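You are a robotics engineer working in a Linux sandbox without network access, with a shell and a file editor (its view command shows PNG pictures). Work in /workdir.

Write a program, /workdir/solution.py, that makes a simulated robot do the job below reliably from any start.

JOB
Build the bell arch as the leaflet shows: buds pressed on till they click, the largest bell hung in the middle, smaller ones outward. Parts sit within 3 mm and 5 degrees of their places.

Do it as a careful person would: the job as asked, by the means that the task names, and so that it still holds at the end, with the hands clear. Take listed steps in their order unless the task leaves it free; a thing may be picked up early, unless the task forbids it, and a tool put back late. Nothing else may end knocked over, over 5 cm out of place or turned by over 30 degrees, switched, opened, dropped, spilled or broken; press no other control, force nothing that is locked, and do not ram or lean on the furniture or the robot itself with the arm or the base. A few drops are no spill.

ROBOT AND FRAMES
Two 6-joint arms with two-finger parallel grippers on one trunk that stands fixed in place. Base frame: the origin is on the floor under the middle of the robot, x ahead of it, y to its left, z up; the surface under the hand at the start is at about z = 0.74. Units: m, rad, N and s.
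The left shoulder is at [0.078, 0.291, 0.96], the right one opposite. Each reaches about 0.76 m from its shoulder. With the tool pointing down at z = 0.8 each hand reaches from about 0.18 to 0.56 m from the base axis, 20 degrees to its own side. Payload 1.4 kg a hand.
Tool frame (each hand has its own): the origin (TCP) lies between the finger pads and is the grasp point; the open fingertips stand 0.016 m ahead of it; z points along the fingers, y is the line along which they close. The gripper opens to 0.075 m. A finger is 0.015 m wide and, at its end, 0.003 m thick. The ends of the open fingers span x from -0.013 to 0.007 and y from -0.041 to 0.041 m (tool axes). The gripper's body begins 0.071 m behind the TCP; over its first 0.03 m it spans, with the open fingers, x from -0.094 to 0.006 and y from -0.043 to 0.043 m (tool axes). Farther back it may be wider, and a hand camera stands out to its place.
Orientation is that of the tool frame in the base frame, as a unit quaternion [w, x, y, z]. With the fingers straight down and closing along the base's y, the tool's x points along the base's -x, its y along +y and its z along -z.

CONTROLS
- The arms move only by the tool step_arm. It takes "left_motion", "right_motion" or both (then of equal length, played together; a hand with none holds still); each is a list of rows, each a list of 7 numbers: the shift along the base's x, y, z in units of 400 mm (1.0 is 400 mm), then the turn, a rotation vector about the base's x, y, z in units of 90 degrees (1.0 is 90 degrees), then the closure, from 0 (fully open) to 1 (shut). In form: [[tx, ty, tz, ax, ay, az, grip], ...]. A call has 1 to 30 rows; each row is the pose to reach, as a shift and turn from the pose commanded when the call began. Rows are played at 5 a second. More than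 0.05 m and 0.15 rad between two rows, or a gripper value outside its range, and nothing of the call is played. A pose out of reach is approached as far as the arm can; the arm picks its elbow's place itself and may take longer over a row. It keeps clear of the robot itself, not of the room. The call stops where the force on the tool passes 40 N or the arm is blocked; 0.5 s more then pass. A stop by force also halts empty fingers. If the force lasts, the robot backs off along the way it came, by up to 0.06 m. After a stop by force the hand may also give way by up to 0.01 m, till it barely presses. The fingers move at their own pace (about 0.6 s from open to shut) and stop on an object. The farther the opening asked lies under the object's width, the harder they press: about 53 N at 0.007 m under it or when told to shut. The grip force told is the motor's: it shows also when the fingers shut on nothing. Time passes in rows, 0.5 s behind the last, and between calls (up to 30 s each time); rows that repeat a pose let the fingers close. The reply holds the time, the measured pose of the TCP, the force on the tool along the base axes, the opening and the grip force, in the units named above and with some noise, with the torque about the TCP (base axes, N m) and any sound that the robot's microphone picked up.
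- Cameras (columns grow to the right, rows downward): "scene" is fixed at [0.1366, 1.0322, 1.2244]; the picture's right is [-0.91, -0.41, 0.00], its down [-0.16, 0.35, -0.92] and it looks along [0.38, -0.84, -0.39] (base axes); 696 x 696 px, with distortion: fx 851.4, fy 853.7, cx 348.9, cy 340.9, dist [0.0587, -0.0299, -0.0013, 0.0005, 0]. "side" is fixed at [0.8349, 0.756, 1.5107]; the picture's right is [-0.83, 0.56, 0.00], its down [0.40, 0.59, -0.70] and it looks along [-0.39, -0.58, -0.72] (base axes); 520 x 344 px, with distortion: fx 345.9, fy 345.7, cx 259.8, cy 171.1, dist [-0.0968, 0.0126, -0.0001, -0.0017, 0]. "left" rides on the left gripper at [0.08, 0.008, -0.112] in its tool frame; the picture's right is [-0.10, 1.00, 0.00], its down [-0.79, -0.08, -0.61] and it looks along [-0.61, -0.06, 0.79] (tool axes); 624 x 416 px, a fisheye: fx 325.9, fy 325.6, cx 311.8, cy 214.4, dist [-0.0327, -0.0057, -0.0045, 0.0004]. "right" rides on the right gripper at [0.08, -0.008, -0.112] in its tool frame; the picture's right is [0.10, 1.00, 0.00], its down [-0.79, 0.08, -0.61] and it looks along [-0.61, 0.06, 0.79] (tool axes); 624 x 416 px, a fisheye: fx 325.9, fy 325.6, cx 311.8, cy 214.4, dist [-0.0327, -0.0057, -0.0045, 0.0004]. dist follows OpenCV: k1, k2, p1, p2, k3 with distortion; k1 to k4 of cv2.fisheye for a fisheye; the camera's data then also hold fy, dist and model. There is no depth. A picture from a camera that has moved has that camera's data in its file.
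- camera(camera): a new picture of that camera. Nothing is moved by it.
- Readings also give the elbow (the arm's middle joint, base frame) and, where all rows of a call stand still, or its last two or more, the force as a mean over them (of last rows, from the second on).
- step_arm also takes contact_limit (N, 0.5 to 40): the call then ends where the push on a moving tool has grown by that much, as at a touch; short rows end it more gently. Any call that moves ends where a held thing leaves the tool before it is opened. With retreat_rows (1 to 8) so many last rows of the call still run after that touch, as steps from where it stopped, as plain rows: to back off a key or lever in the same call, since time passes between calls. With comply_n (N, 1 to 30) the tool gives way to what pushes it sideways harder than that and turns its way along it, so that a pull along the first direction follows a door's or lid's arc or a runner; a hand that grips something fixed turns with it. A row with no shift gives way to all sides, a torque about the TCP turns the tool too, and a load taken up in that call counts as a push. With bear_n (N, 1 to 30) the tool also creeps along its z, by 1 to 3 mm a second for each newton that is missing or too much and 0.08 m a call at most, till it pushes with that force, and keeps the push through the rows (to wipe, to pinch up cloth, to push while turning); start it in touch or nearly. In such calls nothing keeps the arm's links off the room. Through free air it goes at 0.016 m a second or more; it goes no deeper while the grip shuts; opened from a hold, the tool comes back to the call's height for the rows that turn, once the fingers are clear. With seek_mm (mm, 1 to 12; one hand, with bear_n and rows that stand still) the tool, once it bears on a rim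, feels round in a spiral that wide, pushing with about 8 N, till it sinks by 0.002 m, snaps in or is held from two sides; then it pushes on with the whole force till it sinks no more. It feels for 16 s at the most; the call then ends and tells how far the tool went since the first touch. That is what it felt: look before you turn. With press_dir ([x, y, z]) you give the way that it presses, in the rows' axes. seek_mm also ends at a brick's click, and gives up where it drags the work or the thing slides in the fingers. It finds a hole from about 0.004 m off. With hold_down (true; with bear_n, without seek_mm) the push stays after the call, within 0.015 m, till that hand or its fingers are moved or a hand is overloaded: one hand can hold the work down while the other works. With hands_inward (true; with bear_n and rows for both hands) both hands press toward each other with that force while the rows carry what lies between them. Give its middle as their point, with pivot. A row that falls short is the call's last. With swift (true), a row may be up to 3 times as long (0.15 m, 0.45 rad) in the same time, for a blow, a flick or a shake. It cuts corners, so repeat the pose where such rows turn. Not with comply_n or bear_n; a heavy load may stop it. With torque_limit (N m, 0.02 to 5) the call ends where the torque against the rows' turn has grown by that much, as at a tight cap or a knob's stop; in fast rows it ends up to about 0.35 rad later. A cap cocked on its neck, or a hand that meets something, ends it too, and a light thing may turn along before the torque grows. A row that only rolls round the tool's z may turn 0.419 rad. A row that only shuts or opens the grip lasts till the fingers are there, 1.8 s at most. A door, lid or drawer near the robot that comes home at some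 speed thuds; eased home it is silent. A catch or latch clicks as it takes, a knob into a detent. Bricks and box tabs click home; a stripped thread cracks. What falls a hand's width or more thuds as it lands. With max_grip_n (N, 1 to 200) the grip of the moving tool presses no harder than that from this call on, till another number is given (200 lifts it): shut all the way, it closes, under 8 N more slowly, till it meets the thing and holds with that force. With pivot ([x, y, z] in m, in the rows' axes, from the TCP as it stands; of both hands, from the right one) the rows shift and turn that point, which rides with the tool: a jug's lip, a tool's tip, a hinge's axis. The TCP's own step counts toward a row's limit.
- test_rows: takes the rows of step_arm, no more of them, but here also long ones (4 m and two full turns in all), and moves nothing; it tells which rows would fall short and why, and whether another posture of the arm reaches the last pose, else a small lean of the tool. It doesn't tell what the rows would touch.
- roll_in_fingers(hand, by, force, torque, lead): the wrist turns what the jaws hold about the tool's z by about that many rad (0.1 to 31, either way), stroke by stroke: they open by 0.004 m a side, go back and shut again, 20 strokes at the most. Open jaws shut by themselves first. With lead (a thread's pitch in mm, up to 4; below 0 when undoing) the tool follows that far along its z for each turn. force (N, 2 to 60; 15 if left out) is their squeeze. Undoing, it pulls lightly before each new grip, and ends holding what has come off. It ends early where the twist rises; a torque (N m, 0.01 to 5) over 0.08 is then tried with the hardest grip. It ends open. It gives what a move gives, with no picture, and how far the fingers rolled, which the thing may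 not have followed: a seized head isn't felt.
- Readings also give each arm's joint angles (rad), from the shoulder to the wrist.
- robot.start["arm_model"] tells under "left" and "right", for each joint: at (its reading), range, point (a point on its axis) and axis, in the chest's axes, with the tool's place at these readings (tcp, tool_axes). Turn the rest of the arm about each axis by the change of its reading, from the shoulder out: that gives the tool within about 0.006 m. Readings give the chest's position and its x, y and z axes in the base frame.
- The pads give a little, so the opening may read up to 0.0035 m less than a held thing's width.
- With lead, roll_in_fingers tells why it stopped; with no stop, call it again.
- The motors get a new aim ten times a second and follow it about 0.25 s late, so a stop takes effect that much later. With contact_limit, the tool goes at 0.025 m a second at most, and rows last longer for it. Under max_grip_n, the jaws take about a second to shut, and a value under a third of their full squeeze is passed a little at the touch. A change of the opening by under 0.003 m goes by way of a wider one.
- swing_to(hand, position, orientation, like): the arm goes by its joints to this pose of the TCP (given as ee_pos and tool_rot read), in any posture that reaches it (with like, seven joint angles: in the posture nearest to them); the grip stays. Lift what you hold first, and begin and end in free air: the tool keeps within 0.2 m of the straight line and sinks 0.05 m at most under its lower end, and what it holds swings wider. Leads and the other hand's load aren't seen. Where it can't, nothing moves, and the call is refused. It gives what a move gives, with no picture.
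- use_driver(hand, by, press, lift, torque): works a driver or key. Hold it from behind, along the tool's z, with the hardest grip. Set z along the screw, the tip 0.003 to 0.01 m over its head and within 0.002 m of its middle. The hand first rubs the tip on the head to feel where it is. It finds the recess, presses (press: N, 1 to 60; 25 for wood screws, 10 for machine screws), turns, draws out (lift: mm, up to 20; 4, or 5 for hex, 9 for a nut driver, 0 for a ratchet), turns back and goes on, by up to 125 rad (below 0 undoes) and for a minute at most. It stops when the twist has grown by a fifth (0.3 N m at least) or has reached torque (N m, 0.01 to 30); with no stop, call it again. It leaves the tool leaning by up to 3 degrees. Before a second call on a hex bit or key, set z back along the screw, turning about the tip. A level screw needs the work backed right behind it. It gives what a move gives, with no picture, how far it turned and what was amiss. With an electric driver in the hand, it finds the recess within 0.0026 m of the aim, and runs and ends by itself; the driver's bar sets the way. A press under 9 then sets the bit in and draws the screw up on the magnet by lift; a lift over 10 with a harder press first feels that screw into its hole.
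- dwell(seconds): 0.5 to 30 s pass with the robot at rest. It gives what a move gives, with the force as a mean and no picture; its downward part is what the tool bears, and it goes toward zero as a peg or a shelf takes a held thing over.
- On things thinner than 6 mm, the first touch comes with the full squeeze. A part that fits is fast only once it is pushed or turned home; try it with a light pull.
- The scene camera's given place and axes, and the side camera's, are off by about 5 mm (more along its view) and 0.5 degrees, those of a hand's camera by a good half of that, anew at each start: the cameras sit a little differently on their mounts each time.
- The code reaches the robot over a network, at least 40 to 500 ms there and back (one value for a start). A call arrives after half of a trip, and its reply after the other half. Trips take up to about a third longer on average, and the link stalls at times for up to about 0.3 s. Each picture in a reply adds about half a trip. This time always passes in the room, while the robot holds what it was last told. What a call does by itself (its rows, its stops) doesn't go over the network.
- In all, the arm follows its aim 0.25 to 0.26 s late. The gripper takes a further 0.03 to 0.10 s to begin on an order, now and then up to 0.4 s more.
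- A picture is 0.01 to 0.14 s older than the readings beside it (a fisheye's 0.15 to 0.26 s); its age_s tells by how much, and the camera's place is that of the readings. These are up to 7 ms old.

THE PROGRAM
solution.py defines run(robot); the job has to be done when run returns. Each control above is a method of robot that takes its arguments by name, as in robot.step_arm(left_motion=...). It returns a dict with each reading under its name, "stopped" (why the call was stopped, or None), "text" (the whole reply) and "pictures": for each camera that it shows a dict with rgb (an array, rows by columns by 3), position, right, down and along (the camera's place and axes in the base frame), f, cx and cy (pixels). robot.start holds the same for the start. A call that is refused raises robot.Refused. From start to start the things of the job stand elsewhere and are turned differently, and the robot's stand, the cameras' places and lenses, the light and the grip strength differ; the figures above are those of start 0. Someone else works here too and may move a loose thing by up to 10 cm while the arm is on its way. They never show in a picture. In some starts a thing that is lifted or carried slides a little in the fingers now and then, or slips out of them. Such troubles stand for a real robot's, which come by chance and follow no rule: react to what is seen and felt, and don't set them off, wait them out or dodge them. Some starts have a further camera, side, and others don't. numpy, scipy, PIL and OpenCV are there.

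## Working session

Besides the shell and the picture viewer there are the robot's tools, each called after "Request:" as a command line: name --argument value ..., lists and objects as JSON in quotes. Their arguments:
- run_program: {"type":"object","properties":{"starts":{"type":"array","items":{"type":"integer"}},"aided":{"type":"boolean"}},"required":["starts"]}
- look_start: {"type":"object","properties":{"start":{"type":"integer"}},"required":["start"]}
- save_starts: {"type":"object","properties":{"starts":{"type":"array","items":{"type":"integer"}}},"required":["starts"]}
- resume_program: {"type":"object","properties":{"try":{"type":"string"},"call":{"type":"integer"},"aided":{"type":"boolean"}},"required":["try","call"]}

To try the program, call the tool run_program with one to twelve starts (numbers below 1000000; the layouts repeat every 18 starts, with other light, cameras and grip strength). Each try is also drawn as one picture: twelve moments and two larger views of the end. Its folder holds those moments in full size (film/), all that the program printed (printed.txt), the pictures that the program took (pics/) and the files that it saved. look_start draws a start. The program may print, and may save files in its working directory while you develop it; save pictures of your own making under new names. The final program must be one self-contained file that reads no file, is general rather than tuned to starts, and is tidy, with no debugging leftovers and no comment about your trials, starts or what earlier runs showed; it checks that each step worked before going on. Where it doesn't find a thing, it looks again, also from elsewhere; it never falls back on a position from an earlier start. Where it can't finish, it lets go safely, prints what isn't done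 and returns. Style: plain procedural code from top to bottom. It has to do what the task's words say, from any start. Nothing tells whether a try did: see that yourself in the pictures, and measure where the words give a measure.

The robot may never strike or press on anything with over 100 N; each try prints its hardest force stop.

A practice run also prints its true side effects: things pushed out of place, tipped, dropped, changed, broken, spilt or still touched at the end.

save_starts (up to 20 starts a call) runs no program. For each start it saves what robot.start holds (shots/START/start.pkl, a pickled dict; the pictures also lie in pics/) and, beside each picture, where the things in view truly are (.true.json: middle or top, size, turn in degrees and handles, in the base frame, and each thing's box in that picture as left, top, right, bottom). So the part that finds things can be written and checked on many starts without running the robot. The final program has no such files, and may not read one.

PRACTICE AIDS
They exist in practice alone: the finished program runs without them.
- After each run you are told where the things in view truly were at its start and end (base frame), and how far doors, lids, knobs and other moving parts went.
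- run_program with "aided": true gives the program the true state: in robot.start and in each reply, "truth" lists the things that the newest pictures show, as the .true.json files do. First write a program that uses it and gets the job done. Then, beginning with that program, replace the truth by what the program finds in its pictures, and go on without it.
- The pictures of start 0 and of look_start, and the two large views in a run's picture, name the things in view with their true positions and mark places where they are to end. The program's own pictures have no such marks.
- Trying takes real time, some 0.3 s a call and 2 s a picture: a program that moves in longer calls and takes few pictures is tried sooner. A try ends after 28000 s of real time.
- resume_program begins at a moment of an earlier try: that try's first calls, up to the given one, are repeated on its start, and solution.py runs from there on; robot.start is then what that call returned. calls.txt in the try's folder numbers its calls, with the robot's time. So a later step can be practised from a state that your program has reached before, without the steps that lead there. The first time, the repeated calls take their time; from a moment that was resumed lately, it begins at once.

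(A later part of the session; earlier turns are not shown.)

```bash
cd /workdir && ls -la . src dev && wc -l src/*.py && cat build.sh
```

```text
.:
total 92
drwxr-xr-x 10 agent agent  4096 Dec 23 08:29 .
drwxr-xr-x 22 root  root   4096 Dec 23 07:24 ..
drwx------  3 agent agent  4096 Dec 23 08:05 .config
-rwxr-xr-x  1 agent agent   138 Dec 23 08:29 build.sh
drwxr-xr-x  3 agent agent  4096 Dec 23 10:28 dev
drwxr-xr-x  2 agent agent  4096 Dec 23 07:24 pics
drwxr-xr-x 26 agent agent  4096 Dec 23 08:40 runs
drwxr-xr-x 20 agent agent  4096 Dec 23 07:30 shots
-rw-r--r--  1 agent agent 39550 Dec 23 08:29 solution.py
drwxr-xr-x  2 agent agent  4096 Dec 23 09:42 src
drwxr-xr-x  3 agent agent  4096 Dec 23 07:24 start0
drwxr-xr-x  3 agent agent  4096 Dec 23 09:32 tmp

dev:
total 184
drwxr-xr-x  3 agent agent 4096 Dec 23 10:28 .
drwxr-xr-x 10 agent agent 4096 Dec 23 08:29 ..
drwxr-xr-x  2 agent agent 4096 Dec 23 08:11 __pycache__
-rw-r--r--  1 agent agent  732 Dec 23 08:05 an.py
-rw-r--r--  1 agent agent 3451 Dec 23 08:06 an2.py
-rw-r--r--  1 agent agent 4465 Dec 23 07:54 ba.py
-rw-r--r--  1 agent agent 1235 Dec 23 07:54 cam.py
-rw-r--r--  1 agent agent  805 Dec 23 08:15 closeups.py
-rw-r--r--  1 agent agent 1421 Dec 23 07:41 col.py
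-rw-r--r--  1 agent agent 3479 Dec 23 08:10 exp_close.py
-rw-r--r--  1 agent agent 1578 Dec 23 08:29 exp_survey.py
-rw-r--r--  1 agent agent 1141 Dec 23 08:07 grip.py
-rw-r--r--  1 agent agent  988 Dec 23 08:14 hyst.py
-rw-r--r--  1 agent agent 1809 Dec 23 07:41 kin.py
-rw-r--r--  1 agent agent 1229 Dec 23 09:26 lib.py
-rw-r--r--  1 agent agent 1576 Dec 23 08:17 ortho.py
-rw-r--r--  1 agent agent  757 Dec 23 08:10 proxy.py
-rw-r--r--  1 agent agent 2006 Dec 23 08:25 shapefit.py
-rw-r--r--  1 agent agent 1029 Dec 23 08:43 surv.py
-rw-r--r--  1 agent agent  986 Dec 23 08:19 t1.py
-rw-r--r--  1 agent agent 2709 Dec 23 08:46 t10.py
-rw-r--r--  1 agent agent 1488 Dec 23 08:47 t11.py
-rw-r--r--  1 agent agent  282 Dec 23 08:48 t12.py
-rw-r--r--  1 agent agent  365 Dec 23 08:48 t13.py
-rw-r--r--  1 agent agent 1335 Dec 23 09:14 t14.py
-rw-r--r--  1 agent agent 2398 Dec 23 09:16 t15.py
-rw-r--r--  1 agent agent 2152 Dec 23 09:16 t16.py
-rw-r--r--  1 agent agent  431 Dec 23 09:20 t17.py
-rw-r--r--  1 agent agent  695 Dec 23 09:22 t18.py
-rw-r--r--  1 agent agent  618 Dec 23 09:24 t19.py
-rw-r--r--  1 agent agent  427 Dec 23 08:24 t2.py
-rw-r--r--  1 agent agent 1930 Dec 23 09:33 t20.py
-rw-r--r--  1 agent agent  659 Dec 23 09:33 t21.py
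-rw-r--r--  1 agent agent  990 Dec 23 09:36 t22.py
-rw-r--r--  1 agent agent  304 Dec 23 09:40 t23.py
-rw-r--r--  1 agent agent 1230 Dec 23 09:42 t24.py
-rw-r--r--  1 agent agent 1189 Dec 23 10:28 t25.py
-rw-r--r--  1 agent agent 2651 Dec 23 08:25 t3.py
-rw-r--r--  1 agent agent 1054 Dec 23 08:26 t4.py
-rw-r--r--  1 agent agent 2387 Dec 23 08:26 t5.py
-rw-r--r--  1 agent agent 2063 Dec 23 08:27 t6.py
-rw-r--r--  1 agent agent  949 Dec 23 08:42 t7.py
-rw-r--r--  1 agent agent  792 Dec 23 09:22 t8.py
-rw-r--r--  1 agent agent  598 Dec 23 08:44 t9.py
-rw-r--r--  1 agent agent  820 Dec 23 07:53 util.py

src:
total 100
drwxr-xr-x  2 agent agent  4096 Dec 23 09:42 .
drwxr-xr-x 10 agent agent  4096 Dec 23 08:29 ..
-rw-r--r--  1 agent agent  5121 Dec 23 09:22 10_geometry.py
-rw-r--r--  1 agent agent  1592 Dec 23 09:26 15_sizes.py
-rw-r--r--  1 agent agent  9245 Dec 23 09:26 20_shapes.py
-rw-r--r--  1 agent agent  6797 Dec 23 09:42 30_paths.py
-rw-r--r--  1 agent agent 11782 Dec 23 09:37 40_fit.py
-rw-r--r--  1 agent agent  6462 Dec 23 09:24 50_arm.py
-rw-r--r--  1 agent agent  5009 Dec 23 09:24 60_look.py
-rw-r--r--  1 agent agent 14194 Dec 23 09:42 65_find.py
-rw-r--r--  1 agent agent 13136 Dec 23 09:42 70_plan.py
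  152 src/10_geometry.py
   21 src/15_sizes.py
  179 src/20_shapes.py
  137 src/30_paths.py
  214 src/40_fit.py
  130 src/50_arm.py
  100 src/60_look.py
  264 src/65_find.py
  227 src/70_plan.py
 1424 total
#!/bin/bash
cd /workdir; cat src/*.py $@ > solution.py; python -c "import ast;ast.parse(open('solution.py').read())" && wc -l solution.py
```

```bash
cd /workdir && cat src/00*.py src/10_geometry.py src/15_sizes.py src/20_shapes.py
```

```text
from itertools import combinations
from types import SimpleNamespace

import cv2
import numpy as np
from scipy.spatial.transform import Rotation

HANDS = ("left", "right")
SIDE = {"left": 1.0, "right": -1.0}
UP = np.array([0.0, 0.0, 1.0])
MM = 0.001
DEG = np.pi / 180


# ---------------------------------------------------------------- frames

def turn(axis, angle):
    """Rotation matrices about the x, y or z axis (0, 1, 2) for an array of angles."""
    angle = np.asarray(angle, float)
    i, j = (axis + 1) % 3, (axis + 2) % 3
    R = np.zeros(angle.shape + (3, 3))
    R[..., axis, axis] = 1
    R[..., i, i] = R[..., j, j] = np.cos(angle)
    R[..., j, i] = np.sin(angle)
    R[..., i, j] = -np.sin(angle)
    return R


def frame(R=np.eye(3), p=(0.0, 0.0, 0.0)):
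    R, p = np.asarray(R, float), np.asarray(p, float)
    T = np.zeros(np.broadcast_shapes(R.shape[:-2], p.shape[:-1]) + (4, 4))
    T[..., :3, :3], T[..., :3, 3], T[..., 3, 3] = R, p, 1
    return T


def inverse(T):
    return np.linalg.inv(T)


def apply(T, points):
    return np.asarray(points, float) @ T[:3, :3].T + T[:3, 3]


def shifted(T, by):
    T = T.copy()
    T[..., :3, 3] += by
    return T


def unit(v):
    v = np.asarray(v, float)
    return v / (np.linalg.norm(v, axis=-1, keepdims=True) + 1e-12)


def rotation(vector):
    return Rotation.from_rotvec(vector).as_matrix()


def rotvec(R):
    return Rotation.from_matrix(R).as_rotvec()


def wrap(angle, period=2 * np.pi):
    return (angle + period / 2) % period - period / 2


def yaw_of(T):
    return np.arctan2(T[1, 0], T[0, 0])


def flat_frame(x, y, z, yaw):
    return frame(turn(2, yaw), (x, y, z))


def blend(A, B, share):
    """Poses between A and B, for an array of shares."""
    share = np.asarray(share, float)[:, None]
    R = rotation(share * rotvec(B[:3, :3] @ A[:3, :3].T)) @ A[:3, :3]
    return frame(R, A[:3, 3] + share * (B[:3, 3] - A[:3, 3]))


# ---------------------------------------------------------------- kinematics

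TOOL_DOWN = np.diag([-1.0, 1.0, -1.0])
WRIST_TO_TCP = np.array([0.044, 0.0, 0.1663])
JOINT_LOW = np.array([-2.2, -1.53, 0.3, -1.53, -1.53, -2.05])
JOINT_HIGH = np.array([2.2, 2.05, 3.0, 1.53, 1.53, 2.05])


def arm_base(hand):
    return frame(p=(0.06, 0.3 * SIDE[hand], 0.96))


def links(base, q):
    """Shoulder, elbow, fourth joint and wrist, the axes of the fourth link, and the tool's pose."""
    q = np.asarray(q, float)
    A = base[:3, :3] @ turn(2, q[..., 0])
    shoulder = base[:3, 3] + A @ [0.02, 0, 0]
    elbow = shoulder + A @ turn(1, q[..., 1]) @ [0, 0, 0.264]
    fourth = elbow + A @ turn(1, q[..., 1] + q[..., 2] - np.pi / 2) @ [0.245, 0, 0.06]
    B = A @ turn(1, q[..., 1] + q[..., 2] + q[..., 3] - np.pi)
    wrist = fourth + B @ [0, 0, -0.074]
    R = B @ turn(0, q[..., 4]) @ turn(2, q[..., 5]) @ TOOL_DOWN
    return shoulder, elbow, fourth, wrist, B, frame(R, wrist + R @ WRIST_TO_TCP)


def tool_pose(base, q):
    return links(base, q)[-1]


def solve_joints(base, T):
    """Joint angles for an array of tool poses; NaN where the arm is too short."""
    T = inverse(base) @ T
    R = T[..., :3, :3]
    w = T[..., :3, 3] - R @ WRIST_TO_TCP
    heading = np.arctan2(w[..., 1], w[..., 0])
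    M = turn(2, -heading) @ R @ TOOL_DOWN
    pitch = np.arctan2(M[..., 0, 2], M[..., 2, 2])
    out = np.hypot(w[..., 0], w[..., 1]) - 0.02 + 0.074 * np.sin(pitch)
    up = w[..., 2] + 0.074 * np.cos(pitch)
    upper, fore = 0.264, np.hypot(0.245, 0.06)
    cosine = (out ** 2 + up ** 2 - upper ** 2 - fore ** 2) / (2 * upper * fore)
    bend = np.arccos(np.where(np.abs(cosine) <= 1, cosine, np.nan))
    lean = np.arctan2(out, up) - np.arctan2(fore * np.sin(bend), upper + fore * np.cos(bend))
    elbow = bend + np.arctan2(0.06, 0.245)
    return np.stack([heading, lean, elbow, pitch + np.pi - lean - elbow,
                     np.arcsin(np.clip(-M[..., 1, 2], -1, 1)), np.arctan2(M[..., 1, 0], M[..., 1, 1])], -1)


def joint_room(arm, q):
    """How far the tightest joint is from its end; negative where the pose is out of reach."""
    low, high = JOINT_LOW + np.maximum(arm.offsets, 0), JOINT_HIGH + np.minimum(arm.offsets, 0)
    return np.nan_to_num(np.minimum(q - low, high - q).min(-1), nan=-1.0)


def tool_axes(yaw, tilt, roll=0.0):
    """Tool axes: heading yaw, fingers tilted forward from straight down, then rolled about themselves."""
    return turn(2, yaw) @ turn(1, -np.asarray(tilt, float)) @ turn(2, roll) @ TOOL_DOWN


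def gravity_torques(q):
    """Rough torques of the arm's own weight about its joints."""
    shoulder, elbow, fourth, wrist, B, T = links(frame(), q)
    side = turn(2, q[0])[:, 1]
    joints = [(shoulder, side), (elbow, side), (fourth, side), (wrist, B[:, 0])]
    masses = [(1.2, (shoulder + elbow) / 2), (1.0, (elbow + fourth) / 2), (0.45, (fourth + wrist) / 2),
              (1.1, wrist + 0.06 * T[:3, 2])]
    torques = np.zeros(6)
    for j, (point, axis) in enumerate(joints):
        moment = sum(mass * (centre - point) for mass, centre in masses[j:])
        torques[j + 1] = 9.81 * (moment[0] * axis[1] - moment[1] * axis[0])
    return torques


# ---------------------------------------------------------------- sizes of the kit (in mm)

BELLS = {"large": (21.5, 61), "medium": (18, 55.2), "small": (15, 50), "tiny": (12, 44.9)}
BELL_SKIRT = [(1, 0), (0.912, 0.1), (0.802, 0.28), (0.72, 0.5), (0.649, 0.72), (0.508, 0.85), (0.305, 0.95)]
BELL_HEAD, BELL_NECK, RING_RADIUS, RING_WIRE = 23.6, 3.7, 9.5, 1.77
BUD_PROFILE = [(0, 0), (11, 0), (11, 11.8), (6.6, 14.8), (10.2, 21.1), (8.9, 27.7), (3.1, 35), (1, 41), (0, 41)]
POST_PROFILE = [(0, 0), (7.1, 0), (7.1, 19), (14.9, 19), (14.9, 28.4), (9.7, 32.5), (12.9, 44), (13.1, 57), (10.1, 85), (8.8, 117),
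                (12.9, 122), (8.9, 127.4), (14, 136.4), (14, 144.7), (4.9, 144.7), (4.9, 177.5), (3.7, 179), (0, 179)]
POST_BAND = (19.3, 27.6)
PLINTH_STEP, PLINTH_TOP, SOCKET_X, SOCKET_RADIUS, SPAN = 13.0, (85.8, 376.0), 18.0, 7.8, 165.0
BAR, BORE_RADIUS, CREST_X = (22.0, 22.0), 5.2, (2.5, 10.0)
CREST = [(0, 63.6), (10, 58.3), (20, 54.1), (30, 47.5), (40, 41.4), (52, 43.3), (64, 42.6), (76, 41), (88, 35.1), (100, 31.6),
         (112, 34.7), (124, 31.8), (134, 25.9)]
HOOK, HOOK_PITCH, HOOK_WIRE = [(-11, 14.5), (-29, 14.5), (-38.5, 9.3), (-48, 15)], 43.0, 2.0
LEAFLET, RIB = (420.0, 134.0, 265.0, 193.0), (-65.5, 100.0, 30.0, 10.0, 9.0)
TABLE_TOP, FELT_TOP = 0.74, 0.758
FELT_HALF, CUP = (154.5, 424.7), (100.3, 260.2, 40.0, 12.6, 8.1)
FINGER_OUTER = [(6.4, 0, 16), (6.4, 2.63, 16), (6.4, 7.55, -10.9), (6.4, 18.8, -38), (6.4, 25, -50), (6.4, 25, -66)]
FINGER_INNER = [(6.4, 0, 16), (-4.5, 0, 16), (-14, 0, 6), (-28.9, 0.87, -10), (-44, 1.8, -28), (-92, 2, -48), (-92, 2, -66)]


# ---------------------------------------------------------------- shapes of the parts (in mm)
# A shape lists the edges that a camera can see of it and a grid of the space that it fills.
# Long things have y along their length and x away from the viewer; turned things have z as their axis.

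WOOD, BRASS, FELT, DARK, GREY, CREASE, PAPER = range(7)
X_AXIS, Y_AXIS = np.eye(3)[:2]


def along(points, step=1.0):
    """Points spaced along a polyline, with its direction at each."""
    points = np.asarray(points, float)
    spots, ways = [], []
    for a, b in zip(points[:-1], points[1:]):
        count = max(int(round(np.linalg.norm(b - a) / step)), 1)
        spots.append(a + (np.arange(count)[:, None] + 0.5) / count * (b - a))
        ways.append(np.tile(unit(b - a), (count, 1)))
    return np.vstack(spots), np.vstack(ways)


def edge(spots, ways, face_a, face_b, stuff, inner=CREASE, outward=None):
    """An edge between two faces. stuff lies inside it where it is an outline, inner where both faces show."""
    outward = np.add(face_a, face_b) if outward is None else outward
    columns = [np.broadcast_to(c, (len(spots), np.shape(c)[-1])) for c in (spots, ways, face_a, face_b, outward, [stuff, inner])]
    return {"edges": np.hstack(columns)}


def circle(radius, count):
    angle = np.arange(count) * 2 * np.pi / count
    out = np.c_[np.cos(angle), np.sin(angle), np.zeros(count)]
    return radius * out, out, np.cross(UP, out)


def lathe(profile, stuff):
    """A turned body from its (radius, height) corners."""
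    profile = np.array(profile, float)
    spots, ways = along(profile, 0.8)
    normals = unit(np.diff(profile, axis=0)[:, ::-1] * [1, -1])
    pieces = [{"cones": np.c_[spots, ways[:, 1], -ways[:, 0], np.full(len(spots), stuff)],
               "fills": [lambda p, grow: (np.hypot(p[..., 0], p[..., 1]) < np.interp(p[..., 2], *profile[1:-1, ::-1].T) + grow)
                         & (np.abs(p[..., 2] - profile[[0, -1], 1].mean()) < np.ptp(profile[:, 1]) / 2 + grow)]}]
    for (radius, height), a, b in zip(profile[1:-1], normals[:-1], normals[1:]):
        if a[0] * b[1] - a[1] * b[0] > 0:
            ring, out, way = circle(radius, int(7 * radius) + 6)
            pieces.append(edge(ring + height * UP, way, a[0] * out + a[1] * UP, b[0] * out + b[1] * UP, stuff,
                               CREASE if a @ b < 0.5 and stuff == WOOD else -1))
    return pieces


def wire(points, radius):
    spots, ways = along(points, 0.8)
    return [{"wires": np.c_[spots, ways, np.full(len(spots), radius)],
             "balls": np.c_[spots, np.full(len(spots), radius)]}]


def slab(front, back, top, bottom):
    """A wooden slab between two values of x, with a flat underside and an upper outline of (y, z) corners."""
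    top = np.array(top, float)
    corners = np.vstack([[top[0, 0], bottom], top, [top[-1, 0], bottom], [top[0, 0], bottom]])
    normals = np.c_[np.zeros(len(corners) - 1), unit(np.diff(corners, axis=0)[:, ::-1] * [-1, 1])]
    pieces = [{"fills": [lambda p, grow: (np.abs(p[..., 0] - (front + back) / 2) < (back - front) / 2 + grow)
                         & (np.abs(p[..., 1] - top[[0, -1], 0].mean()) < np.ptp(top[:, 0]) / 2 + grow)
                         & (p[..., 2] > bottom - 0.6) & (p[..., 2] < np.interp(p[..., 1], *top.T) + grow)]}]
    for k, normal in enumerate(normals):
        for x, face in ((front, -X_AXIS), (back, X_AXIS)):
            pieces.append(edge(*along([(x, *corners[k]), (x, *corners[k + 1])], 1.5), face, normal, WOOD))
        if normal @ normals[k - 1] < 0.3:
            pieces.append(edge(*along([(front, *corners[k]), (back, *corners[k])]), normal, normals[k - 1], WOOD))
    return pieces


def block(x, y, length_x, length_y, bottom, top):
    return slab(x - length_x / 2, x + length_x / 2, [(y - length_y / 2, top), (y + length_y / 2, top)], bottom)


def hole(centre, radius):
    ring, out, way = circle(radius, 48)
    return [edge(ring + centre, way, UP, UP, DARK, DARK, out)]


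def build(pieces, grid=True):
    shape = {}
    for key, width, lengths in (("edges", 17, [0, 1, 2]), ("cones", 5, [0, 1]), ("wires", 7, [0, 1, 2, 6])):
        shape[key] = np.vstack([np.zeros((0, width))] + [piece[key] for piece in pieces if key in piece])
        shape[key][:, lengths] *= MM
    if grid:
        spots = np.vstack([shape["edges"][:, :3], shape["wires"][:, :3]]) / MM
        low, high = np.floor(spots.min(0)) - 4, np.ceil(spots.max(0)) + 4
        cell = float(np.ceil((np.prod(high - low) / 3e6) ** 0.5))
        cells = np.stack(np.meshgrid(*[np.arange(a, b + 1, cell, dtype=np.float32) for a, b in zip(low, high)], indexing="ij"), -1)
        filled = np.zeros(cells.shape[:3], np.uint8)
        for level, grow in ((1, 1.5), (2, -0.9 * cell)):
            for piece in pieces:
                for fill in piece.get("fills", []):
                    filled[fill(cells, grow)] = level
                for ball in piece.get("balls", []):
                    near = tuple(slice(max(c - 4, 0), c + 5) for c in np.round((ball[:3] - low) / cell).astype(int))
                    filled[near][np.linalg.norm(cells[near] - ball[:3], axis=-1) < ball[3] + grow] = level
        shape.update(grid=filled, low=low * MM, high=high * MM, cell=cell * MM)
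        core = cells[filled == 2]
        shape["core"] = core[np.random.default_rng(0).integers(len(core), size=60)] * MM if len(core) else None
        shape["area"] = (len(core) * cell ** 3) ** (2 / 3)
    spots = np.vstack([shape["edges"][:, :3], shape["wires"][:, :3]]
                      + [circle(radius, 8)[0] + height * UP for radius, height in shape["cones"][::8, :2]])
    spacing = 0.006 + 0.03 * np.ptp(spots, axis=0).max()
    shape["spots"], shape["skin"] = spots, spots[np.unique(spots // spacing, axis=0, return_index=True)[1]]
    return shape


def bell_pieces(radius, height):
    body = height - BELL_HEAD
    skirt = [(radius * r, body * z) for r, z in BELL_SKIRT]
    ring = circle(RING_RADIUS, 36)[0][:, [2, 0, 1]] + (height - RING_RADIUS - RING_WIRE) * UP
    return (lathe([(0, 0)] + skirt + [(BELL_NECK, body), (BELL_NECK, body + 3.5), (0, body + 3.5)], BRASS)
            + wire(np.vstack([ring, ring[:1]]), RING_WIRE))


def post_pieces():
    pieces = lathe(POST_PROFILE, WOOD)
    for height, outward in ((POST_BAND[0], -UP), (POST_BAND[1], UP)):
        ring, out, way = circle(POST_PROFILE[3][0], 80)
        pieces.append(edge(ring + height * UP, way, out, out, BRASS, BRASS, outward))
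    return pieces


def plinth_pieces():
    return (block(0, 0, 100, 390, 0, PLINTH_STEP) + block(0, 0, *PLINTH_TOP, PLINTH_STEP, 35)
            + [piece for side in (-1, 1) for piece in hole((SOCKET_X, side * SPAN, 35), SOCKET_RADIUS)])


def lintel_pieces():
    crest = [(-y, z) for y, z in CREST[::-1]] + CREST[1:]
    pieces = block(0, 0, BAR[0], 370, 0, BAR[1]) + slab(*CREST_X, crest, BAR[1])
    for side in (-1, 1):
        pieces += hole((0, side * SPAN, BAR[1]), BORE_RADIUS)
    for k in range(-3, 4):
        pieces += wire([(x, k * HOOK_PITCH, z) for x, z in HOOK], HOOK_WIRE)
    return pieces


def board_pieces():
    x, y = FELT_HALF
    corners = np.array([(-x, -y, 0), (x, -y, 0), (x, y, 0), (-x, y, 0), (-x, -y, 0)])
    spots, ways = along(corners, 2.0)
    pieces = [edge(spots, ways, UP, UP, FELT, FELT, np.cross(ways, UP))]
    for side in (-1, 1):
        pieces += block(CUP[0], side * CUP[1], CUP[2], CUP[2], 0, CUP[3]) + hole((CUP[0], side * CUP[1], CUP[3]), CUP[4])
    return pieces


def leaflet_pieces():
    """The card that leans back from its front edge, which lies along y."""
    half, run, height = LEAFLET[0] / 2, LEAFLET[1], LEAFLET[2]
    spots, ways = along([(run, half, height), (0, half, 0), (0, -half, 0), (run, -half, height)], 4.0)
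    face = unit((-height, 0, run))
    return [edge(spots, ways, face, face, PAPER, PAPER, np.cross(ways, face)),
            {"fills": [lambda p, grow: (p[..., 0] > p[..., 2] * run / height + 2) & (np.abs(p[..., 1]) < half + grow)]}]


def finger_pieces(side):
    """One finger, its inner face at y = 0."""
    pieces = []
    for points, outward in ((FINGER_OUTER, (0.3, 1, 0.6)), (FINGER_INNER, (0, -1, 0.3))):
        corners, outward = np.array(points) * [1, side, 1], np.array(outward) * [1, side, 1]
        pieces += [edge(*along(corners[:-2]), X_AXIS, -X_AXIS, GREY, GREY, outward), edge(*along(corners[-3:]), UP, UP, -1, -1)]
    heights, thick = np.array(FINGER_OUTER)[:0:-1, [2, 1]].T
    depths, back = np.array(FINGER_INNER)[:0:-1, [2, 0]].T
    pieces.append({"fills": [lambda p, grow: (side * p[..., 1] > -grow) & (side * p[..., 1] < np.interp(p[..., 2], heights, thick) + grow)
                             & (p[..., 0] < 6.4 + grow) & (p[..., 0] > np.interp(p[..., 2], depths, back) - grow) & (p[..., 2] < 16 + grow)]})
    return pieces


def make_shapes():
    shapes = {kind: build(bell_pieces(*size)) for kind, size in BELLS.items()}
    shapes.update(post=build(post_pieces()), bud=build(lathe(BUD_PROFILE, BRASS)), plinth=build(plinth_pieces()),
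                  lintel=build(lintel_pieces()), board=build(board_pieces()), leaflet=build(leaflet_pieces()),
                  finger_a=build(finger_pieces(1)), finger_b=build(finger_pieces(-1)))
    return shapescat: 'src/00*.py': No such file or directory
```

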